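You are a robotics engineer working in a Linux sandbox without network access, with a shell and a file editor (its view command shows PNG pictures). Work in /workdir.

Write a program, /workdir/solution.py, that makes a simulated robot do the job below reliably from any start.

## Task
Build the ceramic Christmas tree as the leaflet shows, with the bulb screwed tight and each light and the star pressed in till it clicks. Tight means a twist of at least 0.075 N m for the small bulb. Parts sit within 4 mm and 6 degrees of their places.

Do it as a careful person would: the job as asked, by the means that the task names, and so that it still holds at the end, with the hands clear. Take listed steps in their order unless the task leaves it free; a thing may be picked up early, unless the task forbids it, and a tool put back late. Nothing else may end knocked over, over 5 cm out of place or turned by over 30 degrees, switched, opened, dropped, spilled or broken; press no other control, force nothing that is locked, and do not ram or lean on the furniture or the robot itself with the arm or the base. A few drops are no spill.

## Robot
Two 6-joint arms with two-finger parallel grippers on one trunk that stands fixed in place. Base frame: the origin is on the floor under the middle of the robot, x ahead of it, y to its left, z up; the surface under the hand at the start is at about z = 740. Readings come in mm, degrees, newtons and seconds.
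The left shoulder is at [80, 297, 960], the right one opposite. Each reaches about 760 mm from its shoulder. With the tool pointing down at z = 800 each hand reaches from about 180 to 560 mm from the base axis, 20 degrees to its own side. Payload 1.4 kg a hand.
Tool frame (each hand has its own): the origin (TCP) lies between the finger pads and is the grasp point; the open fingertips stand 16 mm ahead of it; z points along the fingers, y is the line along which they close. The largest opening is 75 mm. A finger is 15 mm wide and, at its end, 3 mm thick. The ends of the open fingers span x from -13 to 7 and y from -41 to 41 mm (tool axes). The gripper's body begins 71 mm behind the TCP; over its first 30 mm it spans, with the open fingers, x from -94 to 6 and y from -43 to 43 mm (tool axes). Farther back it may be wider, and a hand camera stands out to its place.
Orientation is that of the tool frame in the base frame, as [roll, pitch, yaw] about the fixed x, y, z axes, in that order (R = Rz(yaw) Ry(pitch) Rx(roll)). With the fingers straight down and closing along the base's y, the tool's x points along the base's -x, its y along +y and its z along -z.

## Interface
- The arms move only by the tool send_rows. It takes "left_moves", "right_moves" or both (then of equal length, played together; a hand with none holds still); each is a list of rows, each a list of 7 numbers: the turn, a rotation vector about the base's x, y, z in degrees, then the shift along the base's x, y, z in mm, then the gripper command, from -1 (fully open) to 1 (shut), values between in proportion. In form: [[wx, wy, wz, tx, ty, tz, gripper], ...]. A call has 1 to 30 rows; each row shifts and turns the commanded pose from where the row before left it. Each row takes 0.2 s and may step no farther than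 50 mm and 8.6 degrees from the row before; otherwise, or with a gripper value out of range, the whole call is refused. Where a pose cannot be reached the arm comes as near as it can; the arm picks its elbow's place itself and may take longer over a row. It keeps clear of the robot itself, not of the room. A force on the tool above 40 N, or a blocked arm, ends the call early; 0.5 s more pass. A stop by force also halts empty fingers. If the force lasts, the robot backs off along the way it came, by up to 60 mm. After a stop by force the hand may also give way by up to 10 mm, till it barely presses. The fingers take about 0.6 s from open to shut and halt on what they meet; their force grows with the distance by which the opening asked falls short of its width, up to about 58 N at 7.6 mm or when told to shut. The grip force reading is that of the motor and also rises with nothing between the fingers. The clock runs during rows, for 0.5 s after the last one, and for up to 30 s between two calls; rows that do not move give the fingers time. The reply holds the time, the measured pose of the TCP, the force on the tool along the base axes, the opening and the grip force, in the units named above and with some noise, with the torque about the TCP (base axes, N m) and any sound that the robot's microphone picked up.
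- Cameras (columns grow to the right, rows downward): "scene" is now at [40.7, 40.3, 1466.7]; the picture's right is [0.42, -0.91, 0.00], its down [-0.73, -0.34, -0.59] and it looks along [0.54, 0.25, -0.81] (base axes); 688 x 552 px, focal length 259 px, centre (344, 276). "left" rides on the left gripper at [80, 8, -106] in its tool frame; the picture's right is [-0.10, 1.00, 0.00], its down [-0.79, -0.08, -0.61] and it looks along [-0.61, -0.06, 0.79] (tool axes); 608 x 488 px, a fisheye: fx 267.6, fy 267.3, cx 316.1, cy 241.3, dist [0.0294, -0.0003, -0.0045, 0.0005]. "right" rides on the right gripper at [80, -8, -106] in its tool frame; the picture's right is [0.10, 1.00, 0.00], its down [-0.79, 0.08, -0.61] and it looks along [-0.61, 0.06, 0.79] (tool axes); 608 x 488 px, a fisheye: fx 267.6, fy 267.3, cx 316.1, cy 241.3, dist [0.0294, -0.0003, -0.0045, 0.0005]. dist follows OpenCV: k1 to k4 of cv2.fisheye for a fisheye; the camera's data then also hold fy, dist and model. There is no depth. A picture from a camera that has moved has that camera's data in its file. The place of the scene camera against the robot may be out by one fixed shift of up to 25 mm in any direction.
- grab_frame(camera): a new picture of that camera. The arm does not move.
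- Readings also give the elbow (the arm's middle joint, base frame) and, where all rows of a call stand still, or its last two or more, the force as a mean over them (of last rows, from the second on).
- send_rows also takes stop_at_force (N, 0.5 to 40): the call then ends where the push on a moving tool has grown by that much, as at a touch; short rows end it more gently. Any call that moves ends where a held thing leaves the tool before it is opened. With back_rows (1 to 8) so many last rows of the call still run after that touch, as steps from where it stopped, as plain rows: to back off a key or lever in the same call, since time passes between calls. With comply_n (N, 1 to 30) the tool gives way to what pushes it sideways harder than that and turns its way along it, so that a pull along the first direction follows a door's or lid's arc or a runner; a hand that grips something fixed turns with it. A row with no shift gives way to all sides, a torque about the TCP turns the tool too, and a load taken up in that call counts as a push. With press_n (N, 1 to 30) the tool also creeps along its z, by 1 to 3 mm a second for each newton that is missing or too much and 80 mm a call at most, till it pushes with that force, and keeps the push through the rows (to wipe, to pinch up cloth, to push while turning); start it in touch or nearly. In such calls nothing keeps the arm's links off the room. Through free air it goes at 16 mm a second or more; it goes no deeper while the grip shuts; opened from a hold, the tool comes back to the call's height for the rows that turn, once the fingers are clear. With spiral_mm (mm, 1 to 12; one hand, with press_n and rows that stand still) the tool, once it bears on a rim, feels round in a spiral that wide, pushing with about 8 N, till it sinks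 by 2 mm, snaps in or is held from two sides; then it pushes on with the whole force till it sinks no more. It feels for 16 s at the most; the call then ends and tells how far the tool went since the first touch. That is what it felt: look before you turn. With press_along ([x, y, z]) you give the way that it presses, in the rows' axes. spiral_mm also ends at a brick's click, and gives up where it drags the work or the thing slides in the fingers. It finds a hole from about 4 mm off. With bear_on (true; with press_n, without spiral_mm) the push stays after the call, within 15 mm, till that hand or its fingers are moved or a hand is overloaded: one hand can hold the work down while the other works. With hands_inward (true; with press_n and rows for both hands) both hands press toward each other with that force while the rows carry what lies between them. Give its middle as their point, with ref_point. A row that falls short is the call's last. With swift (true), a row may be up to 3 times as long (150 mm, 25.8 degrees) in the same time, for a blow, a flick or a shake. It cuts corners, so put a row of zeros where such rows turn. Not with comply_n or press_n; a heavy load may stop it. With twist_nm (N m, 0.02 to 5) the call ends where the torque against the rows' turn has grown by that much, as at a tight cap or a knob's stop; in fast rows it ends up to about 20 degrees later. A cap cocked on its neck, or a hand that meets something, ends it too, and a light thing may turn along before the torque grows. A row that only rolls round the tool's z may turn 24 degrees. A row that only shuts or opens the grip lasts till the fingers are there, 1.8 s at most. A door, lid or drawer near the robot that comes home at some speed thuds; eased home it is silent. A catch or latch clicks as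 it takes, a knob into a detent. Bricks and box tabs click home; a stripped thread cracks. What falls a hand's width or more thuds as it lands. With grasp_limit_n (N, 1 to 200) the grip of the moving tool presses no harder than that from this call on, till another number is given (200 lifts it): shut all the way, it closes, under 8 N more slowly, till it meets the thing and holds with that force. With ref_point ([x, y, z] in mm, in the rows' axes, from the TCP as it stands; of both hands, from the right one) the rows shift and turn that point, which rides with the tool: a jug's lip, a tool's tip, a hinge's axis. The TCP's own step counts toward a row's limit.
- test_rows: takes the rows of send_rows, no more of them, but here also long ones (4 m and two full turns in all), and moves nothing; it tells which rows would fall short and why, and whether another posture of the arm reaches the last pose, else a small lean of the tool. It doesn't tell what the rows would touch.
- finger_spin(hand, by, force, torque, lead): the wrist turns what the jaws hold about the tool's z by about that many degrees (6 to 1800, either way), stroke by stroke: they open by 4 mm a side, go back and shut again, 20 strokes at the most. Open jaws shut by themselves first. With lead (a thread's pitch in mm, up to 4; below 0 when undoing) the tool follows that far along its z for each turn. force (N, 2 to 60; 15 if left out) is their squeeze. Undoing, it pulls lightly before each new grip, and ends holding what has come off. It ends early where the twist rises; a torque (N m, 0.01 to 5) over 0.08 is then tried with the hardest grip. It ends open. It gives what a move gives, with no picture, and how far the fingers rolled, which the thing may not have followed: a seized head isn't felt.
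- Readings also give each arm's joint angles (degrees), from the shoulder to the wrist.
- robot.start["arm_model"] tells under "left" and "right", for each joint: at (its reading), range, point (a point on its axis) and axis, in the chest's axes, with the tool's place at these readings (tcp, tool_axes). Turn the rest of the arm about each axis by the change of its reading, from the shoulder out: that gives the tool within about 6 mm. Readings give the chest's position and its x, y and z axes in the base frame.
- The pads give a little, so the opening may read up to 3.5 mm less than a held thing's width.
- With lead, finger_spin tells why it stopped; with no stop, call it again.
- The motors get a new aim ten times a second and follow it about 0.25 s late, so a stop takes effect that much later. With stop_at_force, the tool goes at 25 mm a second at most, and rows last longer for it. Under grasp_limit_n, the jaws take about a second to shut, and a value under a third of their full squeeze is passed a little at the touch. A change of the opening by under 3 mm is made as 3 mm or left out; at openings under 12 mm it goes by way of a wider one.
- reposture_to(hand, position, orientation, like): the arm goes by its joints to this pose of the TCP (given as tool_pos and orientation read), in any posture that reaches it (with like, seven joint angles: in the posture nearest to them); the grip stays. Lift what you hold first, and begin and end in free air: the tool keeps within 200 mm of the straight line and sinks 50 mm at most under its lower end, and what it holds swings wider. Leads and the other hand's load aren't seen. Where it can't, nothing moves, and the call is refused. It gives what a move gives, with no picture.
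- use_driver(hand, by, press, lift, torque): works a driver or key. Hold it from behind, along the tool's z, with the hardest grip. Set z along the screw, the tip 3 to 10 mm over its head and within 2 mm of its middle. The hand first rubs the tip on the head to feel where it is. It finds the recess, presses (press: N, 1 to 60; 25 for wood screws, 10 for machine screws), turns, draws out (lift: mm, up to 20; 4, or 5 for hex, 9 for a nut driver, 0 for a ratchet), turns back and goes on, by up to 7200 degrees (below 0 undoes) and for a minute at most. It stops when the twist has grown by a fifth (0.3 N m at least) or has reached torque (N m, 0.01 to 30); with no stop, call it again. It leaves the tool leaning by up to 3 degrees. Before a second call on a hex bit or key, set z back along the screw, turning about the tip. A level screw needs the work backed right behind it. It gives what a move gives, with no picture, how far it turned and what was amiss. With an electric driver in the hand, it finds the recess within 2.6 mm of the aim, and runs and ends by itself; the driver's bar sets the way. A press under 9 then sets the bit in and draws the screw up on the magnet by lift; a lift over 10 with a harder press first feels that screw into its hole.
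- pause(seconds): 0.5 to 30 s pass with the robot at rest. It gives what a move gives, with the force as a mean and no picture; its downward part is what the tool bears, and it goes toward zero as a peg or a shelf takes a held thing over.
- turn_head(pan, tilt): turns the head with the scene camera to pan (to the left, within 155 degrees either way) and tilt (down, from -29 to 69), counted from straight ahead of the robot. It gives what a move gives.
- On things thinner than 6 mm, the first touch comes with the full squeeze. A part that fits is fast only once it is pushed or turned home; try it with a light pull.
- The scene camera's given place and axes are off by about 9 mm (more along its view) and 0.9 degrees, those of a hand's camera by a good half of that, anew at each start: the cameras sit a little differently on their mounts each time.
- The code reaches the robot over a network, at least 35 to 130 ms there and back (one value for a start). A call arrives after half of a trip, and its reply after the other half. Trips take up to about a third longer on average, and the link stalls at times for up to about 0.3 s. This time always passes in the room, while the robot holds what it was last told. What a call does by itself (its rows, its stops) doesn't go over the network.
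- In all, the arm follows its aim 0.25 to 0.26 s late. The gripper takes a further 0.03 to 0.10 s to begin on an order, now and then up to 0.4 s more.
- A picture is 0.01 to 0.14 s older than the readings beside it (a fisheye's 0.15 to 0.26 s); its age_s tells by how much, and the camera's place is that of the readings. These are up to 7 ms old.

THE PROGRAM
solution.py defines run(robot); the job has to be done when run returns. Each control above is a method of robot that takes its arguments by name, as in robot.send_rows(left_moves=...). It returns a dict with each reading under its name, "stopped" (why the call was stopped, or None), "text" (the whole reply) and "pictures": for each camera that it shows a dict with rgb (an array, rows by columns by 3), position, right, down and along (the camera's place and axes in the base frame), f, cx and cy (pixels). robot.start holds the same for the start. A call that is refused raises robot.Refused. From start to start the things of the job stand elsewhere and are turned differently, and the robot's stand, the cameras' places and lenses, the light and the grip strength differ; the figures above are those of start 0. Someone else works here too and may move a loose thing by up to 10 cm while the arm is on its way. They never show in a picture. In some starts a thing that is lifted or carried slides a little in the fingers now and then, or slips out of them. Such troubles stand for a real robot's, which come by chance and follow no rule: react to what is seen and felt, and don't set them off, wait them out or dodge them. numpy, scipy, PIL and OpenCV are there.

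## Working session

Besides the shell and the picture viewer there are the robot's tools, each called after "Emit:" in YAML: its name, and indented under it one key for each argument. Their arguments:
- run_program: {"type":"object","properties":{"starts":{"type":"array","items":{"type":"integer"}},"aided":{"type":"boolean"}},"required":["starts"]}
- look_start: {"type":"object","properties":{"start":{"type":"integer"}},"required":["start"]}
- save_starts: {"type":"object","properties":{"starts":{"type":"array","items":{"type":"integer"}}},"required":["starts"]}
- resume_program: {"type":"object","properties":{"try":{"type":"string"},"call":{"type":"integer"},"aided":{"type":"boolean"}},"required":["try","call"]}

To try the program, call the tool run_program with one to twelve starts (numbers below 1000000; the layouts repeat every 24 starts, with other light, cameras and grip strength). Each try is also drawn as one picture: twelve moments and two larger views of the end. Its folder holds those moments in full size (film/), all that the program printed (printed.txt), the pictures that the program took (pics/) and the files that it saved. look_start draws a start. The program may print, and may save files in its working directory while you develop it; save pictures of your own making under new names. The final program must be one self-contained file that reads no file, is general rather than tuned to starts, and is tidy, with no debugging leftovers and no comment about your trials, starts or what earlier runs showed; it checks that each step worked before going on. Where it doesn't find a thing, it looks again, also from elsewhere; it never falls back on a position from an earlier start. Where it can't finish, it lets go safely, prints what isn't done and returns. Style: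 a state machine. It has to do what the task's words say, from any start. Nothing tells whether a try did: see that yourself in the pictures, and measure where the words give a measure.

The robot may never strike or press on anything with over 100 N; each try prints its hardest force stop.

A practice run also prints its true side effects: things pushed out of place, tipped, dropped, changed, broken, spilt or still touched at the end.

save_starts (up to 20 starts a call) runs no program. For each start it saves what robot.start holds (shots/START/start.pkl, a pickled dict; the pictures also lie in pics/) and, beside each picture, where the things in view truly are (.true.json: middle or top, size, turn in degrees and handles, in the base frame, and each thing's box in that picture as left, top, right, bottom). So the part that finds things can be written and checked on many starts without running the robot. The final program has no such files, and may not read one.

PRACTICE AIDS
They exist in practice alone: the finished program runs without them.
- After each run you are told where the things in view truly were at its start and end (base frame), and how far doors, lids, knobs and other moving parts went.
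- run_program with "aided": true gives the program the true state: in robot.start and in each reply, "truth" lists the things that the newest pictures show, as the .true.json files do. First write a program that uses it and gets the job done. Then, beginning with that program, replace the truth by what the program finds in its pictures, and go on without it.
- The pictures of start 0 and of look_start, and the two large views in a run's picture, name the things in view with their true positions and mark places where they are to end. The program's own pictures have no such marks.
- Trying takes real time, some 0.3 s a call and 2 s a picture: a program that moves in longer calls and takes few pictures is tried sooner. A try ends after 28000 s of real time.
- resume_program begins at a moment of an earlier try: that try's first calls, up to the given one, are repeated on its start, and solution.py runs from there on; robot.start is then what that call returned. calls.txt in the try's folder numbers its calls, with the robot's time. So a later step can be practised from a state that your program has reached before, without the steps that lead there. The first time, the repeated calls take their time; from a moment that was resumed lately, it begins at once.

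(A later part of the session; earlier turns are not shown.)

```bash
cd /workdir/dev; cat src/58_hands.py
```

```text
# ---------------------------------------------------------------- handling

# What the two cameras aim at: the colour and shape for the setting hand's camera, then for the watching one.
SOCKET_MARKS = (("white", SOCKET), ("dark", SOCKET_HOLE))
WELL_MARKS = (("dark", WELL),) * 2
STEM_MARKS = (("dark", lathe([(-14, 9.2), (0, 9.2)])),) * 2


class Guide:
    """Both cameras' sight of a mouth, and of the end of the piece that the right hand is to put into it."""

    def __init__(self, rig, mouth, marks):
        self.rig, self.marks, self.near_mouth, self.far_mouth, self.bias = rig, marks, mouth, mouth, np.zeros(3)

    def offset(self):
        """The way from the end of the piece to the mouth."""
        arm, piece = self.rig.right, self.rig.right.held
        near, far = self.rig.look(arm), self.rig.look(self.rig.left)
        end, axes = near.tool_at + near.tool_axes @ arm.held_at, near.tool_axes @ arm.held_axes
        parts = np.zeros(4)
        self.near_mouth, parts[0] = sight(near, *self.marks[0], self.near_mouth, 10)
        self.far_mouth, parts[1] = sight(far, *self.marks[1], self.far_mouth, 2.5)
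        near_end, parts[2] = sight(near, piece.end_colour, piece.end, end, 10, axes)
        expected = near_end + self.far_mouth - self.near_mouth
        far_end, parts[3] = sight_end(far, piece, expected + self.bias, axes)
        if parts.min() < 0.45:
            raise Trouble(f"the {piece.name} and its place are not seen well enough")
        arm.held_at, self.bias = near.tool_axes.T @ (near_end - near.tool_at), far_end - expected
        return crossing(near, self.near_mouth, far, self.far_mouth) - crossing(near, near_end, far, far_end)

    def depth(self):
        """How far below the mouth the end of the piece lies."""
        view = self.rig.look(self.rig.right)
        end = view.tool_at + view.tool_axes @ self.rig.right.held_at
        seen, part = sight(view, *self.marks[0], np.r_[end[:2], self.near_mouth[2]], 10)
        return seen[2] - end[2] if part > 0.45 and apart(seen, end) < 2.5 else 0.0


class Hands:
    """Taking, putting, turning and pressing things, each with its check."""

    def __init__(self, rig, scene):
        self.rig, self.scene, self.left, self.right = rig, scene, rig.left, rig.right

    def check_place(self, thing, arm, within):
        """Look whether a thing still lies as was planned for. Returns by how much it has turned."""
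        was = copy.copy(thing)
        if not find_again(self.rig.look(arm), self.scene, thing):
            raise Trouble(f"the {thing.name} is not where it was")
        turned = 0.0
        if isinstance(thing, Piece):
            turned = wrap(thing.yaw - was.yaw, 360 if thing.lying else 180) + 90 * (thing.lying != was.lying)
        if abs(turned) > 15 or apart(thing.middle, was.middle) > within:
            raise Moved(f"the {thing.name} lies otherwise than was thought")
        return turned

    def take(self, thing, grasp, look=True):
        """Look at a thing from just above it, come down and shut the fingers on it."""
        rig, arm = self.rig, grasp.arm
        rig.leave_tree(arm)
        self.scene.failures.append((thing.middle, grasp))
        pose = thing.grasp(grasp.yaw, grasp.pitch, grasp.slide)
        rig.make_way(arm, rig.track(arm, [pose], arm.home))
        if arm.gap < max(grasp.gap, 50) - 3:
            rig.jaws(arm, max(grasp.gap, 50))
        rig.hover(arm, pose, RISE, 35)
        yaw = grasp.yaw + (self.check_place(thing, arm, 12) if look else 0.0)
        if arm.solve(*thing.grasp(yaw, grasp.pitch, grasp.slide), arm.q, 1.2) is None:
            raise Moved(f"the {thing.name} lies farther off than was thought")
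        if arm.gap > grasp.gap + 3:
            rig.jaws(arm, grasp.gap)
        rig.descend(arm, *thing.grasp(yaw, grasp.pitch, grasp.slide), 30, 10, free=isinstance(thing, Tier))
        if arm.force[2] > 7:
            rig.shift(arm, (arm.force[2] - 4) / 5 * UP)
        hold = holding(thing, grasp._replace(yaw=yaw))
        endwise = isinstance(thing, Piece) and hold.yaw % 180 == 90
        rig.jaws(arm, 0, 15 if endwise else 30 if thing.kind == "bulb" else 200)
        odd = endwise or (isinstance(thing, Piece) and grasp.slide)
        if not (2.0 < arm.gap < grasp.gap - 4 if odd else -5 < arm.gap - thing.width < 3):
            raise Trouble(f"the {thing.name} is not well in the fingers")
        self.scene.failures.pop()
        arm.take_up(thing, hold)

    @staticmethod
    def check_grip(arm):
        if arm.gap < 2.0:
            raise Trouble(f"the {arm.held.name} has left the fingers")

    def lift(self, arm, by=RISE):
        arm.weight = arm.held.weight
        self.rig.shift(arm, by * UP)
        self.check_grip(arm)

    def lay(self, arm, laid):
        """Lay the held piece down."""
        piece, (position, rotation) = arm.held, laying(laid, arm.hold)
        bulk = placed(arm.bulk, position, rotation)
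        position = position + max(laid.middle[2] - laid.radius - (bulk[:, 2] - bulk[:, 3]).min() - 1, 0) * UP
        self.rig.hover(arm, (position, rotation), RISE)
        self.check_grip(arm)
        self.rig.descend(arm, position, rotation, 30, 10, free=False)
        piece.foot, piece.axes, piece.shape = laid.foot, laid.axes, laid.shape
        self.rig.release(arm, max(arm.hold.gap, 24))

    def put_down(self, arm):
        """Lower what is held till it touches, and let go."""
        rows = {arm.name + "_moves": [[0, 0, 0, 0, 0, -12, arm.grip]] * 30}
        self.rig.call("send_rows", stop_at_force=4, **rows)
        arm.aim, arm.push = arm.q.copy(), None
        self.rig.release(arm, 75)

    def move(self, piece, grasp, laid):
        self.take(piece, grasp)
        self.lift(grasp.arm)
        self.lay(grasp.arm, laid)

    def rake(self, piece, stroke):
        """Lay the shut fingers flat on a piece and roll it nearer."""
        rig, arm, (position, rotation) = self.rig, stroke.arm, stroke.pose
        rig.leave_tree(arm)
        rig.jaws(arm, 0)
        rig.hover(arm, stroke.pose, RISE)
        self.check_place(piece, arm, 10)
        rig.descend(arm, position, rotation, 30, 6, free=False)
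        rig.follow(arm, rig.track(arm, [(position + k / 4 * stroke.pull, rotation) for k in range(1, 5)], arm.q), 2.5)
        rig.shift(arm, RISE * UP, 6)
        if not find_again(rig.look(arm), self.scene, piece):
            raise Trouble(f"the {piece.name} has rolled out of sight")

    def check_hang(self):
        """Look how the tier hangs in the left hand: it may have slid in the fingers."""
        arm, seen, view = self.left, copy.copy(self.left.held), self.rig.look(self.left)
        foot, noise = view.tool_at + view.tool_axes @ arm.held_at, np.array([1.0, 1.0, 3.5])
        seen.foot, seen.level, seen.axes = foot, foot[2], turn([0, 0, bearing(view.tool_axes @ arm.held_axes[:, 0])])
        if fit_tier(view, seen, 15) > 2:
            arm.held_at = arm.held_at + view.tool_axes.T @ (seen.foot - foot - np.clip(seen.foot - foot, -noise, noise))

    def stand(self, foot, yaw, rise):
        """Set the held tier or base on a place. Returns how much higher than expected it has come to rest."""
        rig, arm, tier = self.rig, self.left, self.left.held
        pose = arm.holding_upright(foot, yaw)
        rig.hover(arm, pose, rise)
        self.check_grip(arm)
        rig.descend(arm, pose[0] + 18 * UP, pose[1], rise - 18, 10)
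        if tier.count:
            self.check_hang()
        rig.descend(arm, *arm.holding_upright(foot, yaw), 18, 5, free=False)
        arm.weight = 0.0
        rig.press(arm, 1)
        rig.press(arm, 3)
        tier.foot, tier.axes = np.array(foot), turn([0, 0, bearing(arm.pose()[1] @ arm.held_axes[:, 0])])
        rig.ease(arm)
        return arm.where(arm.held_at)[2] - foot[2]

    def swing(self, tier, socket, station, side=90):
        """Take a stacked tier by its collar and turn it till a socket points to the station.

        The hand ends with its heading so many degrees to the side of the station.
        """
        rig, arm = self.rig, self.left

        def due():
            return wrap(station - tier.yaw - 360 * socket / tier.count)

        for _ in range(5):
            for most in (185, 160, 135):
                start = np.clip(side - due(), 50, most)
                if arm.solve(*tier.grasp(station + start, HOLDING_PITCH, 38)) is not None:
                    break
            self.take(tier, Grasp(arm, station + start, HOLDING_PITCH, tier.berth))
            by = np.clip(due(), side - start - 10, side - start + 10)
            poses = [tier.grasp(station + start + by * k, HOLDING_PITCH, 2)
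                     for k in np.linspace(0, 1, 3 + int(abs(by) / 10))]
            angles = rig.track(arm, poses, arm.q)
            rig.make_way(arm, angles[::2])
            if abs(by) > 1:
                arm.weight = tier.weight
                rig.follow(arm, angles, 20, 2, 1.5)
                arm.weight = 0.0
                tier.axes = turn([0, 0, bearing(arm.pose()[1] @ arm.held_axes[:, 0])])
            if abs(due()) < 5:
                return
        raise Trouble(f"the {tier.name} does not turn")

    def screw(self, torque):
        """Take the bulb anew from above and give it a turn. Returns whether that was stopped by the given twist."""
        rig, arm, base = self.rig, self.left, self.scene.base
        rotation = attitude(bearing(base.foot - arm.foot))
        rig.make_way(arm, rig.track(arm, [(base.foot + 74 * UP, rotation)], arm.home))
        rig.hover(arm, (base.foot + 74 * UP, rotation), 50, 40)
        rig.jaws(arm, 50)
        if not find_again(rig.look(arm), self.scene, base):
            raise Trouble("the base is not where it was")
        self.scene.carry_along(base)
        rig.descend(arm, base.foot + 74 * UP, rotation, 35)
        if not 16 < rig.jaws(arm, 0, 15) < 25:
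            self.scene.fitted.clear()
            raise Trouble("the bulb does not stand in its socket")
        reply = rig.call("finger_spin", hand=arm.name, by=360, force=15, torque=torque, lead=2)
        arm.aim = arm.q.copy()
        rig.jaws(arm, 50)
        rig.shift(arm, (base.foot[2] + 124 - arm.pose()[0][2]) * UP)
        rig.pin(arm)
        return "twist" in (reply["stopped"] or "")

    def insert(self, mouth, yaw, marks):
        """Sink the piece in the right hand into a mouth that the left camera has found. Returns the way to it.

        It comes down a little short of the mouth and slides on under a light push, till it drops in.
        """
        rig, arm, piece, short = self.rig, self.right, self.right.held, -heading(yaw)
        position, rotation = arm.holding_upright(mouth, yaw)
        rig.hover(arm, (position, rotation), 18, insist=False)
        self.check_grip(arm)
        guide, leeways, rig.clicked = Guide(rig, mouth, marks), itertools.cycle(either_way(1.2)), False
        position, leeway = arm.pose()[0], next(leeways)
        for attempt in range(12):
            miss, slack = guide.offset() - leeway * short, 0.1 * min(attempt, 6)
            ahead, aside, below = miss @ turn([0, 0, yaw])
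            position = position + (miss + 4 * UP + short) * (1.0 if attempt < 2 else 0.6)
            if attempt and abs(ahead - 1) < 1.1 + slack and abs(aside) < 0.55 + slack and -8 < below < -1:
                rig.drive(arm, arm.held_at, [(miss + short + 0.5 * UP, 0.1), (miss + short - 0.5 * UP, 3),
                                             (miss + 0.3 * short - 6 * UP, 3)])
                depth = guide.depth()
                if 1.2 < depth <= 2.4:
                    rig.drive(arm, arm.held_at, [(miss - 7 * UP, 6)])
                    depth = guide.depth()
                if rig.clicked or depth > 2.4:
                    return miss
                rig.ease(arm)
                leeway = next(leeways)
            rig.descend(arm, position, rotation, 12)
        raise Trouble(f"the {piece.name} does not find its way in")

    def click(self, way):
        """Press the piece in the right hand home, ever harder till it is heard to click."""
        for stages in ([(7, 11), (10, 16)], [(12, 19)], [(13, 22)], [(15, 22)]):
            self.rig.drive(self.right, self.right.held_at, [(way - depth * UP, force) for depth, force in stages])
            if self.rig.clicked:
                return
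        raise Trouble(f"the {self.right.held.name} does not click")

    def watch(self, mouth, station, skew=0):
        """The left camera's view of a mouth from the side, from where it leaves room for the right hand's piece."""
        rig, arm, right, setting = self.rig, self.left, self.right, attitude(station + 180, 55)
        angles = rig.track(right, [(mouth + rise * UP - setting @ PAD, setting) for rise in (50, 25)], right.home)
        obstacles = self.scene.obstacles(right.held).plus(arm=np.vstack([right.body(q, 25) for q in angles]))
        rig.jaws(arm, 75)
        for distance, side, pitch in itertools.product((225, 250, 275), either_way(15, 30), (50, 40, 30, 20)):
            rotation = attitude(station + 90 + side + skew, pitch)
            camera = mouth - distance * heading(station + 90 + side + skew) + 0.36 * distance * UP
            q = arm.solve(camera - rotation @ arm.mount()[0], rotation, spare=3)
            if q is not None and obstacles.room(arm.body(q)) > 18:
                rig.go(arm, q)
                return rig.look(arm)
        raise Trouble("the left camera finds no place to watch from")
```

```bash
cd /workdir/dev; cat src/60_builder.py
```

```text
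# ---------------------------------------------------------------- the job

class Builder:
    """The job as a state machine: each state does one step, checks it and names the next state."""

    def __init__(self, robot):
        self.scene = Scene()
        self.rig = Rig(robot, self.scene)
        self.left, self.right = self.rig.arms
        self.hands, self.planner = Hands(self.rig, self.scene), Planner(self.scene, self.left, self.right)
        self.site = self.station = self.socket = self.mouth = None
        self.parts = self.steps = self.surveys = self.trims = self.turns = self.stops = 0
        self.ready, self.troubles = False, []

    def step(self, state):
        """Run one state. Trouble leads to recovery, and too much of it since the last new part to giving up."""
        if self.scene.parts > self.parts:
            self.parts, self.steps, self.troubles = self.scene.parts, 0, []
        self.steps += 1
        if self.steps > 90 or len(self.troubles) > 10:
            state = "give_up"
        try:
            return getattr(self, state)()
        except (Trouble, ValueError, cv2.error) as trouble:
            print(f"{state}: {trouble}")
            self.troubles.append(state)
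            return None if state == "give_up" else "choose" if isinstance(trouble, Moved) else "recover"

    @property
    def tight(self):
        return self.stops == 3

    @property
    def skew(self):
        """Degrees by which the left hand stands otherwise when the same step has gone wrong more than once."""
        return 12 * (len(self.troubles) % 3 == 2)

    def fitted(self, kind):
        return any(piece.kind == kind for piece in self.scene.fitted)

    def calibrate(self):
        """Let each camera see the board's holes from many sides, to learn how arm and camera truly stand."""
        rig, views, middle = self.rig, [], {}
        for arm in rig.arms:
            arm.calibration = np.zeros(17)
            rig.jaws(arm, 75)
            rig.park(arm)
        for arm in rig.arms:
            for guess in ([450, 0], [450, -120], [450, 120], [330, 0], [560, 0]):
                view = rig.view(arm, [*guess, BOARD_TOP], (340, 300), pitches=(20, 35, 45))
                middle[arm] = rough_board(view) if view else None
                if middle[arm] is not None:
                    break
            else:
                raise Trouble("the board is not to be seen")
            for q in viewpoints(arm, middle[arm], 9):
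                rig.go(arm, q)
                views.append(rig.look(arm))
            rig.park(arm)
        calibration = Calibration(rig.arms, views, middle)
        overview = self.overview()
        self.scene.board = calibration.board
        views += overview
        calibration.use_lights(views, gather([light for view in views for light in lights_in(view, self.scene)]))
        self.scene.board = calibration.board
        take_stock(self.scene, overview)
        return "choose"

    def overview(self):
        """Pictures of the whole table, each time from other places."""
        rig, views = self.rig, []
        shift = np.array([(0, 0), (-40, 70), (40, -70), (-70, -40)][self.surveys % 4])
        self.surveys += 1
        for arm, row in ((self.right, (-250, 0)), (self.left, (230, 480, 700))):
            views += [rig.view(arm, [*(shift + (350, y)), TABLE], (330, 290, 400), pitches=(10, 20, 30)) for y in row]
            views += [rig.view(arm, [*(shift + (620, y)), TABLE], (330, 360), pitches=(25, 35, 45)) for y in row[::-1]]
            rig.park(arm)
        return [view for view in views if view]

    def survey(self):
        take_stock(self.scene, self.overview())
        return "choose"

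    def choose(self):
        """The next step of the leaflet."""
        tier = self.scene.top
        if tier.foot is None:
            raise Trouble("the base is not to be seen")
        if tier is self.scene.base:
            if not self.ready or apart(self.site, tier.foot) > 12:
                return "plan"
            if not self.tight:
                return "tighten" if self.fitted("bulb") else "set_bulb"
        if len(tier.filled) < tier.count:
            return "present"
        if tier is not self.scene.tiers[-1]:
            return "stack"
        return "inspect" if self.fitted("star") else "star"

    def plan(self):
        """Settle where the tree is to stand, and from which side the pieces go in."""
        choice = self.planner.site()
        if choice is None:
            raise Trouble("there is no place for the tree that both arms reach")
        self.site, self.station, self.ready = *choice, False
        self.planner.settle(*choice)
        return "clear"

    def clear(self):
        """Lay aside the pieces that are in the base's way, or that the tree would make hard to get at."""
        scene, planner = self.scene, self.planner
        tree = [tier.at(self.site, 3) for tier in scene.tiers]
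        for piece in sorted(scene.loose("bulb", *COLOURS), key=lambda piece: apart(piece.middle, self.site)):
            later = tree[:("bulb", *COLOURS).index(piece.kind)]
            for _ in range(8):
                if not (piece in planner.in_the_way(self.site) or planner.hindered(piece, later)):
                    break
                if not self.improve([piece], tree):
                    break
        self.ready = apart(self.site, scene.base.foot) < 8
        return "choose" if self.ready else "shift"

    def shift(self):
        """Bring the base to where both arms can work on it."""
        hands, base = self.hands, self.scene.base
        carry = self.planner.for_carrying(base, self.site, bearing(self.site - self.left.foot))
        if carry is None or self.planner.in_the_way(self.site):
            raise Trouble("the base cannot be brought nearer")
        hands.take(base, carry[0])
        hands.lift(self.left, 25)
        if hands.stand(self.site, carry[1], 25) > 4:
            raise Trouble("the base does not stand flat")
        self.rig.release(self.left, 75)
        self.scene.carry_along(base)
        return "clear"

    def improve(self, pieces, later=()):
        """Move one of the pieces to a better place, or else nearer, or else make room round it. Returns if it did."""
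        hands, planner = self.hands, self.planner
        for piece in pieces:
            detour = planner.detour(piece, later)
            if detour:
                hands.move(piece, *detour)
                return True
        for piece in pieces:
            stroke = planner.stroke(piece)
            if stroke:
                hands.rake(piece, stroke)
                return True
            for other in sorted(self.scene.loose("bulb", *COLOURS), key=lambda near: apart(near.middle, piece.middle)):
                detour = 0 < apart(other.middle, piece.middle) < 150 and planner.detour(other, later)
                if detour and apart(detour[1].middle, piece.middle) > 150:
                    hands.move(other, *detour)
                    return True
        return False

    def prepare(self, kind):
        """A piece of a kind and a grasp with which the right hand can set it in; it is moved first if need be."""
        pieces = self.scene.loose(kind)
        if not pieces:
            raise Trouble(f"no loose {NAMES[kind]} is to be seen")
        for _ in range(8):
            for piece in pieces:
                grasp = self.planner.for_setting(piece, self.scene.obstacles(piece))
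                if grasp:
                    return piece, grasp
            if not self.improve(pieces):
                break
        raise Trouble(f"no {NAMES[kind]} lies so that it can be taken")

    def fetch(self, piece, grasp):
        self.hands.take(piece, grasp)
        self.hands.lift(self.right)

    def pluck(self, kind, mouth):
        """Take out a piece that has been left standing loose in a mouth, and lay it down."""
        piece = Piece.stood(kind, mouth + 4 * UP, self.station)
        self.hands.take(piece, Grasp(self.right, self.station + 180, SETTING_PITCHES[kind][0], 34), look=False)
        self.scene.pieces.append(piece)
        self.empty(self.right)
        return "choose"

    def fix(self, piece, mouth):
        """Note that the piece in the right hand now stands in the tree."""
        piece.foot, piece.axes = mouth - PEG_LENGTH * UP, self.right.pose()[1] @ self.right.held_axes
        self.scene.pieces.remove(piece)
        self.scene.fitted.append(piece)

    def set_bulb(self):
        """Stand the bulb in its socket."""
        hands, base = self.hands, self.scene.base
        if not self.scene.loose("bulb"):
            self.scene.fitted.append(Piece.stood("bulb", base.foot + 55 * UP))
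            return "tighten"
        bulb, grasp = self.prepare("bulb")
        hands.watch(base.foot + base.height * UP, self.station, self.skew)
        self.fetch(bulb, grasp)
        if not find_again(hands.watch(base.foot + base.height * UP, self.station, self.skew), self.scene, base):
            raise Trouble("the base is not where it was")
        mouth = base.foot + base.height * UP
        hands.insert(mouth, self.station + 180, WELL_MARKS)
        self.fix(bulb, mouth + 8 * UP)
        self.rig.release(self.right, 40, 40)
        return "choose"

    def tighten(self):
        """Give the bulb a turn. It is tight once the twist has stopped the wrist three times in a row."""
        self.turns += 1
        self.stops = self.stops + 1 if self.hands.screw(0.1 + 0.01 * self.stops) else 0
        if self.turns > 12 and not self.stops:
            raise Trouble("the bulb does not come tight")
        return "choose"

    def untrue(self, tier):
        """Look at the top of the tree, and if no socket points to the station, turn one there and return True."""
        if not find_again(self.rig.look(self.left), self.scene, tier):
            raise Trouble(f"the {tier.name} is not where it was")
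        self.scene.carry_along(tier)
        if tier is self.scene.base or self.trims > 2:
            return False
        socket = min(range(tier.count), key=lambda k: abs(wrap(tier.yaw + 360 * k / tier.count - self.station)))
        if abs(wrap(tier.yaw + 360 * socket / tier.count - self.station)) < 2.5:
            return False
        self.trims += 1
        self.hands.swing(tier, socket, self.station)
        self.rig.release(self.left, 75)
        return True

    def stack(self):
        """Set the next tier on the tree."""
        rig, hands, arm, below, tier = self.rig, self.hands, self.left, self.scene.top, self.scene.next_tier
        if tier.foot is None:
            raise Trouble(f"the {tier.name} is not to be seen")
        carry = self.planner.for_carrying(tier, np.r_[below.foot[:2], tier.seat], self.station + 110)
        if carry is None:
            return "draw"
        grasp, yaw = carry
        rig.jaws(arm, 75)
        if tier.level == TABLE:
            rig.hover(arm, tier.at(below.foot).grasp(yaw, grasp.pitch), 15)
            if self.untrue(below):
                return "choose"
        hands.take(tier, grasp)
        hands.lift(arm)
        if hands.stand(below.foot + (tier.seat - below.level) * UP, yaw, tier.clearance) > 6.5:
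            raise Trouble(f"the {tier.name} does not go down on its seat")
        tier.stacked, tier.level, self.trims = True, tier.seat, 0
        rig.release(arm, 75)
        return "choose"

    def draw(self):
        """Bring the next tier nearer where it stands too far off for a good grasp."""
        hands, arm, tier = self.hands, self.left, self.scene.next_tier
        view = self.rig.view(arm, tier.foot, (250, 290, 330, 400))
        if not (view and find_again(view, self.scene, tier)):
            raise Trouble(f"the {tier.name} is not where it was")
        choice = self.planner.for_drawing(tier)
        if choice is None or apart(tier.foot, arm.foot) < 500:
            raise Trouble(f"the {tier.name} cannot be reached")
        grasp, yaw, place = choice
        hands.take(tier, grasp, look=False)
        hands.lift(arm, 30)
        hands.stand(place, yaw, 30)
        self.rig.release(arm, 75)
        return "stack"

    def present(self):
        """The left hand turns the next socket to the station, holds the tier down and sees that the socket is open."""
        rig, tier = self.rig, self.scene.top
        if self.scene.loose(tier.colour):
            self.prepare(tier.colour)
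        self.socket = min(set(range(tier.count)) - set(tier.filled),
                          key=lambda k: (tier.yaw + 360 * k / tier.count - self.station + 25) % 360)
        self.hands.swing(tier, self.socket, self.station, 90 + self.skew)
        for force in (9, 20):
            rig.press(self.left, force)
        expected = tier.socket(self.socket)
        mouths = open_sockets(rig.look(self.left), expected, 28)
        if not len(mouths):
            return self.pluck(tier.colour, expected)
        self.mouth = min(mouths, key=lambda mouth: apart(mouth, expected))
        return "light"

    def light(self):
        """The right hand presses a light into the open socket."""
        rig, hands, tier = self.rig, self.hands, self.scene.top
        light, grasp = self.prepare(tier.colour)
        if self.left.held is None:
            return "present"
        self.fetch(light, grasp)
        if self.left.held is None:
            raise Trouble(f"the left hand has had to let go of the {tier.name}")
        rig.clicked = False
        try:
            hands.click(hands.insert(self.mouth, self.station + 180, SOCKET_MARKS))
        finally:
            if rig.clicked:
                tier.filled.append(self.socket)
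                self.scene.pieces.remove(light)
        rig.release(self.right, 26, 25)
        rig.leave_tree(self.left)
        return "choose"

    def star(self):
        """Press the star into the top, its plane along a line of the sockets."""
        rig, hands, tier = self.rig, self.hands, self.scene.top
        mouth = tier.foot + tier.height * UP
        if not self.scene.loose("star"):
            return self.pluck("star", mouth)
        rig.jaws(self.left, 75)
        rig.hover(self.left, tier.grasp(self.station + 110, HOLDING_PITCH), 60, 45)
        if self.untrue(tier):
            return "choose"
        star, grasp = self.prepare("star")
        mouth = tier.foot + tier.height * UP
        hands.watch(mouth, self.station, self.skew)
        self.fetch(star, grasp)
        mouth = sight(hands.watch(mouth, self.station, self.skew), *STEM_MARKS[1], mouth, 10)[0]
        hands.click(hands.insert(mouth, self.station + 180, STEM_MARKS))
        self.fix(star, mouth)
        across = abs(wrap(star.yaw - self.station, 180)) > 45
        tier.axes = turn([0, 0, self.station - 90 * across + wrap(tier.yaw - self.station, 90)])
        rig.release(self.right, self.right.gap + 24, 30)
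        return "inspect"

    def inspect(self):
        """Turn the star with its tier if it has gone in across the sockets' line, and see that it stands on the top."""
        rig, hands, tier, star = self.rig, self.hands, self.scene.top, self.scene.fitted[-1]
        rig.park(self.right)
        if abs(wrap(tier.yaw - self.station)) > 5:
            hands.swing(tier, 0, self.station, 180)
            star.axes = tier.axes
            rig.release(self.left, 75)
            rig.shift(self.left, 70 * heading(self.station))
        model = Piece.stood("star", tier.foot + tier.height * UP, self.station)
        if sight(hands.watch(model.foot, self.station), star.colour, model.shape, model.foot, 10, model.axes)[1] < 0.5:
            self.scene.fitted.remove(star)
            raise Trouble("the star does not stand on the tree")
        rig.park(self.left)
        print("The tree is built.")

    def empty(self, arm):
        """Put down what a hand holds, or let go of it where it stands, and draw the hand up."""
        hands, thing = self.hands, arm.held
        self.rig.ease(arm)
        if thing is None or arm.gap < 2 or (isinstance(thing, Tier) and thing.stacked):
            self.rig.release(arm, 75 if arm.gap > 15 else 30)
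        elif isinstance(thing, Tier):
            hands.lift(arm)
            hands.stand(arm.taken_from, arm.hold.yaw, RISE)
            self.rig.release(arm, 75)
        else:
            hands.lift(arm, 20)
            choice = self.planner.place_for(thing, [arm.hold])
            if choice is None:
                raise Trouble(f"there is no place to lay the {thing.name}")
            hands.lay(arm, choice[1])

    def recover(self):
        """Empty the hands, draw both arms back and look at everything anew. If that has failed, the left goes first."""
        arms = self.rig.arms if self.troubles[-1] == "recover" and len(self.troubles) % 2 else self.rig.arms[::-1]
        for arm in arms:
            self.empty(arm)
        for arm in arms:
            self.rig.reset(arm)
        return "survey" if self.scene.extent is not None else "calibrate"

    def give_up(self):
        """Tell what is not done, and let go."""
        scene = self.scene
        undone = ["the bulb"] * (not self.tight)
        for tier in scene.tiers:
            undone += [f"the {tier.name}"] * (not tier.stacked)
            undone += [f"{tier.count - len(tier.filled)} of the {tier.colour} lights"] * (len(tier.filled) < tier.count)
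        print("Not done:", ", ".join(undone + ["the star"] * (not self.fitted("star"))) or "the last check")
        for arm in (self.right, self.left):
            try:
                self.empty(arm)
            except Trouble:
                self.hands.put_down(arm)
        for arm in self.rig.arms:
            self.rig.park(arm)


def run(robot):
    builder, state = Builder(robot), "calibrate"
    while state:
        state = builder.step(state)
```

```bash
cd /workdir/dev; cat src/30_rig.py
```

```text
# ---------------------------------------------------------------- motion

class Trouble(Exception):
    """A step went wrong in a way that a new attempt may mend."""


class Moved(Trouble):
    """A thing was seen to lie otherwise than was planned for."""


Push = collections.namedtuple("Push", "start lag point by")
ASIDE = ((50, 0), (40, 60), (0, 70), (130, 20), (110, 130), (230, 90))  # ways round things: up, and toward the foot


class Rig:
    """Both arms and their cameras, driven in true coordinates and clear of what the scene holds."""

    def __init__(self, robot, scene):
        self.robot, self.scene, self.clicked = robot, scene, False
        self.left, self.right = Arm("left", robot.start), Arm("right", robot.start)
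        self.arms = (self.left, self.right)

    def other(self, arm):
        return self.right if arm is self.left else self.left

    def call(self, control, **arguments):
        """Use one of the robot's controls and take in the reply."""
        try:
            reply = getattr(self.robot, control)(**arguments)
        except self.robot.Refused as refusal:
            raise Trouble(f"{control} was refused: {refusal}")
        if "left_tool_pos" in reply:
            for arm in self.arms:
                arm.read(reply)
        self.clicked |= any("heard" in line and ("snap" in line or "click" in line)
                            for line in reply["text"].splitlines())
        return reply

    def look(self, arm):
        return View(self.call("grab_frame", camera=arm.name)["pictures"][arm.name], arm)

    def send(self, arm, aims, still, **options):
        """Lead the arm's aim through joint angles, one row each. Returns why it was stopped, or None."""
        poses = [arm.forward(q) for q in [arm.aim, *aims]]
        rows = [[*map(float, turn_of(b[1] @ a[1].T)), *map(float, b[0] - a[0]), arm.grip]
                for a, b in zip(poses, poses[1:] + poses[-1:] * still)]
        for first in range(0, len(rows), 30):
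            reply = self.call("send_rows", **{arm.name + "_moves": rows[first:first + 30]}, **options)
            if reply["stopped"] or "out of reach" in reply["text"]:
                arm.aim, arm.push = arm.q.copy(), None
                return reply["stopped"] or "out of reach"
        arm.aim = np.array([arm.aim, *aims][-1])
        return None

    def play(self, arm, aims, still=2, **options):
        """The same, but an arm that has met something goes back the way it came, and any stop is trouble."""
        way = [arm.aim, *aims]
        fault = self.send(arm, aims, still, **options)
        if fault:
            passed = way[:np.argmin([np.linalg.norm(q - arm.q) for q in way])][::-1]
            if passed and "left the tool" not in fault:
                self.send(arm, self.steps(arm, arm.q, passed[0], 15.0) + passed[1:], 2)
            raise Trouble(f"the {arm.name} arm was stopped: {fault}")

    @staticmethod
    def steps(arm, a, b, speed, ease=1.0):
        """Joint angles from a to b, in steps of at most speed mm that shrink toward the end with an ease over 1."""
        count = 1
        while True:
            path = [b + (a - b) * (1 - k / count) ** ease for k in range(count + 1)]
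            poses = [arm.forward(q) for q in path]
            worst = max(max(np.linalg.norm(u[0] - v[0]) / speed,
                            np.linalg.norm(turn_of(u[1] @ v[1].T)) / min(8.0, speed / 3))
                        for u, v in zip(poses, poses[1:]))
            if worst <= 1:
                return path[1:]
            count = max(count + 1, int(count * worst))

    def lead(self, arm, angles, sides, speed, still=2, ease=1.0):
        """Bring the motors through the given angles, aiming past each by its lag to that side and for the load."""
        aims = [arm.aim]
        for k, (q, side) in enumerate(zip(angles, sides)):
            goal = q + np.where(side > 0, arm.lag[1], arm.lag[-1]) * np.abs(side)
            goal += arm.torques(q, arm.weight * UP) / STIFFNESS
            aims += self.steps(arm, aims[-1], goal, speed, ease if k == len(angles) - 1 else 1.0)
        self.play(arm, aims[1:], still)

    def follow(self, arm, angles, speed, still=2, ease=1.0):
        sides = [np.clip((b - a) / DEAD_BAND, -1, 1) for a, b in zip([arm.q, *angles], angles)]
        self.lead(arm, angles, sides, speed, still, ease)

    @staticmethod
    def track(arm, poses, q):
        """Motor angles along true poses that follow each other closely."""
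        angles = []
        for position, rotation in poses:
            q = arm.solve(position, rotation, q)
            if q is None:
                raise Trouble(f"a pose lies out of the {arm.name} arm's reach")
            angles.append(q)
        return angles

    def shift(self, arm, by, speed=12.0):
        """Move the tool along a straight line, which at the end of its reach bends toward the arm's foot."""
        position, rotation = arm.pose()
        ways = [by + back * unit(np.r_[(arm.foot - position)[:2], 0]) for back in (0, 8, 20, 40)]
        by = next((way for way in ways if arm.solve(position + way, rotation, arm.q) is not None), by)
        shares = np.linspace(0, 1, 2 + int(np.linalg.norm(by) / 15))[1:]
        self.follow(arm, self.track(arm, [(position + k * by, rotation) for k in shares], arm.q), speed, 1)

    def descend(self, arm, position, rotation, drop, speed=8.0, free=True):
        """Come straight down on a pose. Each joint arrives from the same side every time, which makes it exact.

        Where the tool ends in free air, what it falls short by is learnt as the joints' lag.
        """
        heights = np.linspace(drop, 0, 2 + int(drop / 15))
        angles = self.track(arm, [(position + h * UP, rotation) for h in heights], arm.q)
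        side = np.where(angles[-1] - angles[-2] < -0.5 * DEAD_BAND, -1, 1)
        angles = [q - 1.5 * side * DEAD_BAND * h / drop for q, h in zip(angles, heights)]
        self.lead(arm, angles[:1] + angles, [-side] + [side] * len(heights), speed)
        if free:
            for way, lag in arm.lag.items():
                lag += np.where(side == way, 0.4 * np.clip(angles[-1] - arm.q, -1, 1), 0)

    def drive(self, arm, point, stages, speed=10.0):
        """Go through stages of a shift from where the push began and a downward force on a point of the tool.

        The aim runs ahead by what motors and links give under that force, so the tool keeps its line and its lean.
        """
        if arm.push is None:
            arm.push = Push(arm.q.copy(), arm.aim - arm.q, point, np.zeros(3))
        position, rotation = arm.pose(arm.push.start)
        aims = [arm.aim]
        for by, force in stages:
            begin, q = self.track(arm, [(position, rotation), (position + by, rotation)], arm.push.start)
            goal = arm.push.start + arm.push.lag + q - begin
            goal += arm.torques(q, -force * UP, point) * (1 / STIFFNESS + YIELD)
            aims += self.steps(arm, aims[-1], goal, speed if force > 5 or not force else 4.0)
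        arm.push = arm.push._replace(by=np.array(by))
        self.play(arm, aims[1:], 1)

    def press(self, arm, force, point=PAD):
        """Bear down on a point of the tool just where it has come to stand."""
        arm.push = Push(arm.q - YIELD * (arm.aim - arm.q) * STIFFNESS, 0.0, point, np.zeros(3))
        self.drive(arm, point, [(np.zeros(3), force)])

    def ease(self, arm):
        """Take a push off."""
        if arm.push:
            self.drive(arm, arm.push.point, [(arm.push.by, 0)], 15.0)
        arm.push = None

    def jaws(self, arm, gap, force=200.0):
        """Open or shut the fingers to a gap, pressing no harder than force. Returns the gap reached."""
        arm.grip = float(np.clip(1 - gap / 37.5, -1, 1))
        if self.send(arm, [], 4, grasp_limit_n=force):
            self.play(arm, [], 4, grasp_limit_n=force)
        return arm.gap

    def release(self, arm, gap, back=0.0):
        """Take any push off, open the fingers and draw them away."""
        self.ease(arm)
        self.jaws(arm, gap)
        arm.let_go()
        self.shift(arm, 30 * UP - back * arm.pose()[1][:, 2], 15)

    def leave_tree(self, arm):
        """Let go of the tree, if that is what the hand holds."""
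        if isinstance(arm.held, Tier) and arm.held.stacked:
            self.release(arm, arm.held.berth)

    def route(self, arm, goal, obstacles):
        """Joint angles by way of which the arm comes clear to a goal, or None."""
        nodes = [arm.q, goal, self.rest(arm)]
        for q, far in ((arm.q, goal), (goal, arm.q)):
            position, rotation = arm.pose(q)
            inward, onward = unit(np.r_[(arm.foot - position)[:2], 0]), np.r_[(arm.pose(far)[0] - position)[:2], 0]
            ways = [up * UP + back * inward for up, back in ASIDE]
            nodes += [arm.solve(position + way, rotation, q) for way in [*ways, 0.5 * onward]]
            nodes.append(np.r_[q[0], self.rest(arm)[1:]])
        nodes = [q for q in nodes if q is not None]
        bodies = [arm.body(q) for q in nodes]
        rooms = [obstacles.room(body) for body in bodies[:2]]

        def length(a, b):
            return np.linalg.norm((a - b)[:, :3], axis=1).max()

        def clear(i, j):
            for share in np.linspace(1, 0, 2 + int(length(bodies[i], bodies[j]) / 15), endpoint=False):
                body = arm.body(nodes[i] + share * (nodes[j] - nodes[i]))
                needed = min(25, *[room - 3 + 0.1 * length(body, end) for room, end in zip(rooms, bodies)])
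                if obstacles.room(body) < needed:
                    return False
            return True

        queue, reached = [(0.0, 0.0, [0])], set()
        while queue:
            _, cost, path = heapq.heappop(queue)
            if path[-1] in reached or (len(path) > 1 and not clear(*path[-2:])):
                continue
            if path[-1] == 1:
                return [nodes[k] for k in path[1:]]
            reached.add(path[-1])
            for k in set(range(len(nodes))) - reached:
                further = cost + 20 + length(bodies[path[-1]], bodies[k])
                heapq.heappush(queue, (further + length(bodies[k], bodies[1]), further, path + [k]))
        return None

    @staticmethod
    def rest(arm):
        """Motor angles at which the arm is out of the other's way."""
        yaw = 35 * arm.side
        return arm.solve(np.r_[arm.foot[:2], 1010] + 250 * heading(yaw), attitude(yaw, 15))

    def park(self, arm):
        if isinstance(arm.held, Piece):
            raise Trouble(f"the hand with the {arm.held.name} is in the other's way")
        self.go(arm, self.rest(arm), insist=False)

    def reset(self, arm):
        self.park(arm)
        self.pin(arm)

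    def pin(self, arm):
        """Give the arm its aim outright: a stop or a spin leaves it unknown where exactly the aim lies."""
        position, rotation = arm.forward(arm.aim)
        self.call("reposture_to", hand=arm.name, position=position.tolist(),
                  orientation=Rotation.from_matrix(rotation).as_euler("xyz", degrees=True).tolist(),
                  like=np.insert(arm.aim, 2, 0).tolist())

    def make_way(self, arm, angles):
        """Park the other arm if it stands where this one is to be."""
        other = self.other(arm)
        if min(between_arms(arm.body(q), other.body(other.q)) for q in angles) < 25:
            self.park(other)

    def go(self, arm, goal, insist=True):
        """Travel to the given motor angles. To insist is to park the other arm where that is needed."""
        other = self.other(arm)
        self.leave_tree(arm)
        obstacles = self.scene.obstacles(arm.held, other.held if isinstance(other.held, Piece) else None)
        if insist:
            self.make_way(arm, [goal])
        path = self.route(arm, goal, obstacles.plus(arm=other.body(other.q)))
        if path is None and insist:
            self.park(other)
            path = self.route(arm, goal, obstacles.plus(arm=other.body(other.q)))
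        if path is None:
            raise Trouble(f"the {arm.name} arm finds no clear way")
        self.follow(arm, path, 30.0 if arm.held else 45.0, 5, ease=1.8)

    def hover(self, arm, pose, *rises, insist=True):
        """Travel to a place straight above a pose, by the first of the rises that is within reach."""
        rise = next((rise for rise in rises if arm.solve(pose[0] + rise * UP, pose[1]) is not None), rises[-1])
        self.go(arm, self.track(arm, [(pose[0] + rise * UP, pose[1])], arm.home)[0], insist)

    def vantages(self, arm, target, distances, yaws=either_way(25, 50, 80), pitches=(15, 30, 0, 45)):
        """Motor angles at which the camera has a free view of a target below the fingers."""
        obstacles = self.scene.obstacles(arm.held)
        screens = Obstacles(obstacles.things, [])
        for distance, yaw, pitch in itertools.product(distances, yaws, pitches):
            rotation = attitude(bearing(target - arm.foot) + yaw, pitch)
            camera = target - distance * unit(rotation @ [-0.22, 0, 1])
            q = arm.solve(camera - rotation @ arm.mount()[0], rotation, spare=7)
            if q is not None and obstacles.room(arm.body(q)) > 25:
                if screens.room(balls(((*camera, 0), (*(target + 70 * unit(camera - target)), 0), 15))) > 0:
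                    yield q

    def view(self, arm, target, distances, **choice):
        """A picture of a target, or None where no vantage is free."""
        for q in self.vantages(arm, np.asarray(target, float), distances, **choice):
            self.go(arm, q)
            return self.look(arm)
        return None
```

```bash
cd /workdir/dev; cat lib.py plot.py sub.py d.sh build.sh tail.py ex/guard.py; ls ../runs | tail -30 | tr '\n' ' '
```

```text
import glob,pickle,json,os,sys
exec(compile(''.join(open(f).read() for f in sorted(glob.glob('/workdir/dev/src/*.py'))),'/tmp/all.py','exec'))
open('/tmp/all.py','w').write(''.join(open(f).read() for f in sorted(glob.glob('/workdir/dev/src/*.py'))))
np.set_printoptions(precision=2,suppress=True,linewidth=170)
CAL0={'left':[-0.22,0.84,-0.24,-3.9,-0.55,-0.45,0.97,0.64,0.39,-0.63,-0.07,-0.81,-16.36,1.22,0.88,0.07,-1.37],'right':[0.41,0.12,0.08,-1.53,1.58,-1.09,2.38,-1.28,-10.33,-0.41,-0.26,1.34,-7.46,2.03,-1.23,0.03,-1.17]}
def start(i): return pickle.load(open(f'/workdir/shots/{i}/start.pkl','rb'))
def picture(f):
    d=json.load(open(f[:-4]+'.json')); d['rgb']=cv2.imread(f)[...,::-1].copy(); return d
def arm0(name,st=0,cal=None):
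    A=Arm(name,start(st)); A.calibration=np.array((cal or CAL0)[name]); return A
def views(run,cal=None,st=0):
    """View for every hand picture of an XRig run, with its log entry"""
    log=[e for e in pickle.load(open(f'/workdir/runs/{run}/log.pkl','rb')) if 'pic' in e]
    fs=[f for f in sorted(glob.glob(f'/workdir/runs/{run}/pics/*.png')) if not os.path.basename(f).startswith('000')]
    fs=fs[len(fs)-len(log):]; out={}; A={n:arm0(n,st,cal) for n in('left','right')}
    for f,e in zip(fs,log):
        if e['pic']=='scene': continue
        a=A[e['pic']]; k=int(e['pic']=='right'); a.q=e['q'][k]; a.drift=e['drift'][k]
        v=View(picture(f),a); v.e=e; v.f=f; out[os.path.basename(f)[:-4]]=v
    return out
def loose_view(f,a):
    p=picture(f); Rt=picture_axes(p)@a.lens_axes.T; at=np.array(p['position'])-Rt@a.lens_at
    a.q=a.inverse(at,Rt,a.home)[0]; a.drift=np.zeros(6); v=View(p,a); v.f=f; return v
def loose_views(run,cal=None,st=0):
    A={n:arm0(n,st,cal) for n in('left','right')}
    for n in A: View(start(st)['pictures'][n],A[n])
    return {os.path.basename(f)[:-4]:loose_view(f,A[f[:-4].split('_')[-1]]) for f in sorted(glob.glob(f'/workdir/runs/{run}/pics/*.png')) if 'scene' not in f}
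import types,io
_m=sys.modules.setdefault('sol',types.ModuleType('sol'))
for _c in (Builder,Rig,Arm,Scene,Tier,Piece,View,Obstacles,Hands,Planner,Grasp,Push): setattr(_m,_c.__name__,_c); _c.__module__='sol'
def load(run):
    d=sorted(glob.glob(f'/workdir/runs/{run}*'),key=len)[0]; L=pickle.load(open(d+'/log.pkl','rb')); b=pickle.loads(L['states']['end'][1])
    fs=[f for f in sorted(glob.glob(d+'/pics/*.png'),key=lambda f:int(os.path.basename(f).split('_')[0])) if 'scene' not in f and not os.path.basename(f).startswith('000')]
    fs=fs[len(fs)-len(L['views']):]
    class Lazy:
        def __len__(s): return len(fs)
        def __getitem__(s,i):
            if isinstance(i,slice): return [s[k] for k in range(len(fs))[i]]
            e=L['views'][i]; a=getattr(b,e['arm']); v=View(picture(fs[i]),a); v.bent=e['bent']; v.place(); v.e=e; v.f=fs[i]; v.n=e['n']; return v
        def at(s,n): return s[[e['n'] for e in L['views']].index(n)]
        def log(s,n): return s.at(n+1)
        entries=L['views']
    return b,Lazy(),L['states']
def truth(st):
    T=[]
    for f in glob.glob(f'/workdir/shots/{st%24}/pics/*.true.json'):
        d=json.load(open(f))
        for t in (d['things'] if isinstance(d,dict) else d):
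            if not any(t['centre']==u['centre'] for u in T): T.append(t)
    return T
def bgr(im): return np.ascontiguousarray(im[...,::-1].clip(0,255).astype(np.uint8))
def zoom(v,at,half=45,s=8,shapes=(),flip=True):
    c=v.project(at).astype(int); im=bgr(v.rgb); im=cv2.copyMakeBorder(im,100,100,100,100,0)
    im=cv2.resize(im[c[1]+100-half:c[1]+100+half,c[0]+100-half:c[0]+100+half],None,fx=s,fy=s,interpolation=cv2.INTER_CUBIC)
    for k,(sh,o,ax) in enumerate(shapes):
        for p in v.project(outline(v,sh,o,ax)[0]): cv2.circle(im,tuple(((p-c+half+.5)*s).astype(int)),1,[(255,0,255),(0,255,255),(255,255,0),(0,255,0)][k%4],-1)
    return np.ascontiguousarray(im[::-1,::-1]) if flip else im
def sheet(ims,cols,f='/tmp/m.png'):
    ims=list(ims)+[np.zeros_like(ims[0])]*(-len(ims)%cols); cv2.imwrite(f,np.vstack([np.hstack(ims[i:i+cols]) for i in range(0,len(ims),cols)]))
Tier.__setstate__=lambda s,d: s.__dict__.update({'level': d['seat'] if d['stacked'] else TABLE, 'width': 2*d['collar'], **d})
from lib import *
def why(arm,pose,gap,ob,rise=45):
    p,R=pose; h=arm.hand(p+4*UP,R,gap); h[2*len(FINGER):,3]+=6; low=arm.solve(p,R,spare=4); high=None if low is None else arm.solve(p+rise*UP,R,low,spare=4)
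    return round(ob.room(h),1), low is not None, high is not None and (round(ob.room(arm.body(high,gap))),round(ob.room(arm.body(low)[-6:])))
def plot(sc,site=None,k=.45,title=''):
    im=np.full((int(750*k),int(1400*k),3),230,np.uint8); f=lambda p:(int((950-p[1])*k),int((900-p[0])*k))
    for t in [sc.base,*sc.tiers]:
        if t.foot is not None: cv2.circle(im,f(t.foot),int((t.ring+(7 if t.count else -6))*k),(0,120,0) if t.count else (120,120,120),2)
    if site is not None: cv2.circle(im,f(site),int(96*k),(255,0,255),1)
    for top,yaw,half in sc.obstacles().boxes: cv2.polylines(im,[np.array([f(top+turn([0,0,yaw])@[half[0]*i,half[1]*j,0]) for i,j in((1,1),(1,-1),(-1,-1),(-1,1))])],True,(0,80,160))
    for i,p in enumerate(sc.pieces):
        c=dict(red=(0,0,255),yellow=(0,190,220),blue=(255,0,0),bulb=(90,90,90),star=(0,140,255))[p.kind]
        cv2.line(im,f(p.foot),f(p.foot+p.length*p.axes[:,2]),c,4); cv2.circle(im,f(p.foot),2,(0,0,0),-1); cv2.putText(im,str(i),f(p.middle+[-25,-10,0]),0,.35,(0,0,0))
    cv2.putText(im,title,(5,15),0,.5,(0,0,0)); return im
def states(run):
    d=sorted(glob.glob(f'/workdir/runs/{run}*'),key=len)[0]; return pickle.load(open(d+'/log.pkl','rb'))['states']
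def at(run,n): return pickle.loads(states(run)[n][1])
def sub(f,a,b,n=1):
    f='/workdir/dev/'+f; s=open(f).read(); assert s.count(a)>=1,(f,a); assert n==0 or s.count(a)==1,('many',f,a); open(f,'w').write(s.replace(a,b))
def cut(f,a,b,new):
    f='/workdir/dev/'+f; s=open(f).read(); i=s.index(a); j=s.index(b,i) if b else len(s); open(f,'w').write(s[:i]+new+s[j:])
#!/bin/bash
# d.sh [extra.py ...] : development build
cd /workdir; dev/build.sh dev/tail.py "$@"
#!/bin/bash
# build.sh [experiment.py]
cd /workdir; cat dev/src/*.py "$@" > solution.py; python3 -m py_compile solution.py


import pickle, time, traceback, base64
np.set_printoptions(precision=1,suppress=True,linewidth=170)
class Counter:
    def __init__(s,robot,n): s.r=robot; s.n=n; s.Refused=robot.Refused; s.start=robot.start; s.last=robot.start
    def __getattr__(s,k):
        f=getattr(s.r,k)
        def g(**a):
            s.n+=1; t0=time.time(); r=f(**a); s.last=r; T=BOX.setdefault('T',{}).setdefault(k,[0,0]); T[0]+=1; T[1]+=round(time.time()-t0,1)
            if r.get('truth'): TRUTH[:]=r['truth'] if isinstance(r['truth'],list) else r['truth'].get('things',[])
            t=[l for l in r['text'].split('\n') if not l.startswith(('left_','right_','chest','head','time_s','left joints','right joints','stopped in','stops so far','taken'))]
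            if t: say('   TEXT',' | '.join(t)[:260])
            return r
        return g
TRUTH=[]; VIEWS=[]; LINES=[]; BOX={}
def say(*a,loud=False):
    line='%4d '%BOX['c'].n+' '.join(str(np.round(x,1)) if isinstance(x,(float,np.floating)) else str(x) for x in a); LINES.append(line)
    if loud: builtins.print(line)
_look=Rig.look
def look(s,arm):
    v=_look(s,arm); VIEWS.append(dict(n=BOX['c'].n+1,arm=arm.name,bent=v.bent,cal=arm.calibration.copy(),gains=arm.gains,truth=list(TRUTH),state=BOX.get('state'))); return v
Rig.look=look
def freeze(b):
    r=b.rig.robot; b.rig.robot=None; s=pickle.dumps(b); b.rig.robot=r; return s
def run(robot):
    state='calibrate'; BOX['c']=c=Counter(robot,RESUME[0] if 'RESUME' in globals() else 0); t0=time.time(); STATES={}
    if 'RESUME' in globals():
        import io
        class U(pickle.Unpickler):
            def find_class(s,m,n): return globals()[n] if n in('Builder','Rig','Arm','Scene','Tier','Piece','Push','Grasp','View','Obstacles','Hands','Planner') else super().find_class(m,n)
        b=U(io.BytesIO(base64.b64decode(RESUME[2]))).load(); b.rig.robot=c; state=RESUME[1]
    else: b=Builder(c)
    BOX['b']=b
    try:
        while state:
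            BOX['state']=state
            try: STATES[c.n]=(state,freeze(b))
            except Exception as e: say('freeze',e)
            say('==',state,'t',c.last.get('time_s'),'real',round(time.time()-t0))
            if 'STOP' in globals() and STOP(b,state): break
            state=b.step(state) if hasattr(b,'step') else getattr(b,state)()
    except Exception: say(traceback.format_exc()[-900:].replace('^','').replace('~',''),loud=True)
    finally:
        STATES['end']=STATES[c.n]=(state,freeze(b)) if c.n not in STATES else STATES[c.n]; STATES['end']=(state,freeze(b)); say('end',state,'real',round(time.time()-t0),{k:(v[0],round(v[1])) for k,v in BOX.get('T',{}).items()},loud=True)
        pickle.dump(dict(views=VIEWS,states=STATES),open('log.pkl','wb')); open('log.txt','w').write('\n'.join(LINES)+'\n')
View.__getstate__=lambda s:{k:v for k,v in s.__dict__.items() if k!='rgb'}
def trace(cls,name,fmt):
    f=getattr(cls,name)
    def g(*a,**k):
        try: r=f(*a,**k)
        except Trouble: say('  '+name,'FAILED',BOX.pop('s','')); raise
        say('  '+name,fmt(r,*a,**k)); return r
    setattr(cls,name,g)
def near_truth(word,at,n=1):
    c=sorted([t for t in TRUTH if word in t['name']],key=lambda t:np.linalg.norm(np.array(t['centre'])-at))[:n]
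    return [(t['centre'],t['yaw'],t['tilt'],t['foot_top_z']) for t in c]
trace(Rig,'jaws',lambda r,s,a,g,*x:'%s %g -> %.1f (%.0f N) F %s'%(a.name[0],g,r,BOX['c'].last[a.name+'_finger_force'],a.force))
trace(Hands,'lift',lambda r,s,a,*x:'%s gap %.1f F %s'%(a.name[0],a.gap,a.force))
trace(Rig,'descend',lambda r,s,a,p,R,*x,**k:'%s at %s err %s F %s'%(a.name[0],p,a.pose()[0]-p,a.force))
trace(Rig,'drive',lambda r,s,a,p,st,*x:'%s %s %g at %s F %s %s'%(a.name[0],st[-1][0],st[-1][1],a.where(p),a.force,near_truth(a.held.name.split()[0],a.where(p)) if a.held else ''))
trace(Rig,'reset',lambda r,s,a:'%s %s'%(a.name[0],a.aim-a.q))
trace(Hands,'stand',lambda r,s,f,*x:'%s high %.1f'%(f,r))
_sight=sight
def sight(v,c,sh,o,*a):
    r=_sight(v,c,sh,o,*a); BOX.setdefault('s',[]).append('%s %s %.2f'%(c[0],r[0]-o,r[1])); return r
def _off(r,s):
    t=' | '.join(BOX.pop('s')); return 'miss %s mouth %s  %s'%(r@turn([0,0,BOX['b'].station+180]),s.near_mouth,t)
trace(Guide,'offset',_off)
trace(Guide,'depth',lambda r,*a:'%.1f %s'%(r,BOX.pop('s')))
_hang=Hands.check_hang
def check_hang(s):
    a=s.left.held_at.copy(); _hang(s); say('  hang',s.left.pose()[1]@(s.left.held_at-a))
Hands.check_hang=check_hang
trace(Hands,'screw',lambda r,s,t:'%s %s'%(t,r))
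_fa=find_again
def find_again(v,sc,t):
    a,y=t.middle,t.yaw; r=_fa(v,sc,t); say('  again',t.name,r,t.middle,'d',t.middle-a,'yaw',t.yaw,round(t.yaw-y,1),near_truth(t.name.split()[0],t.middle)); return r
_take=Hands.take
def take(s,t,g,**k): say(' take',t.name,t.middle,g.arm.name,round(g.yaw),g.pitch,g.gap); return _take(s,t,g,**k)
Hands.take=take
import builtins
def print(*a): builtins.print(*a); LINES.append('!!!! '+' '.join(map(str,a)))
for _c in (Builder,Rig,Arm,Scene,Tier,Piece,View,Obstacles,Hands,Planner,Grasp,Push):
    import sys,types
    _m=sys.modules.setdefault('sol',types.ModuleType('sol')); setattr(_m,_c.__name__,_c); _c.__module__='sol'
Tier.__setstate__=lambda s,d: s.__dict__.update({'level': d['seat'] if d['stacked'] else TABLE, 'width': 2*d['collar'], **d})

T0=time.time()
def STOP(b,state): return len(b.troubles)>5 or time.time()-T0>7000
045_start157 045_start158 045_start159 045_start161 045_start164 045_start166 046_start168 046_start173 046_start175 046_start177 046_start178 046_start179 046_start180 046_start184 046_start186 046_start187 046_start189 046_start191 047_start200 047_start201 047_start202 047_start203 047_start204 047_start205 047_start206 047_start207 047_start208 047_start209 047_start210 047_start211 
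```

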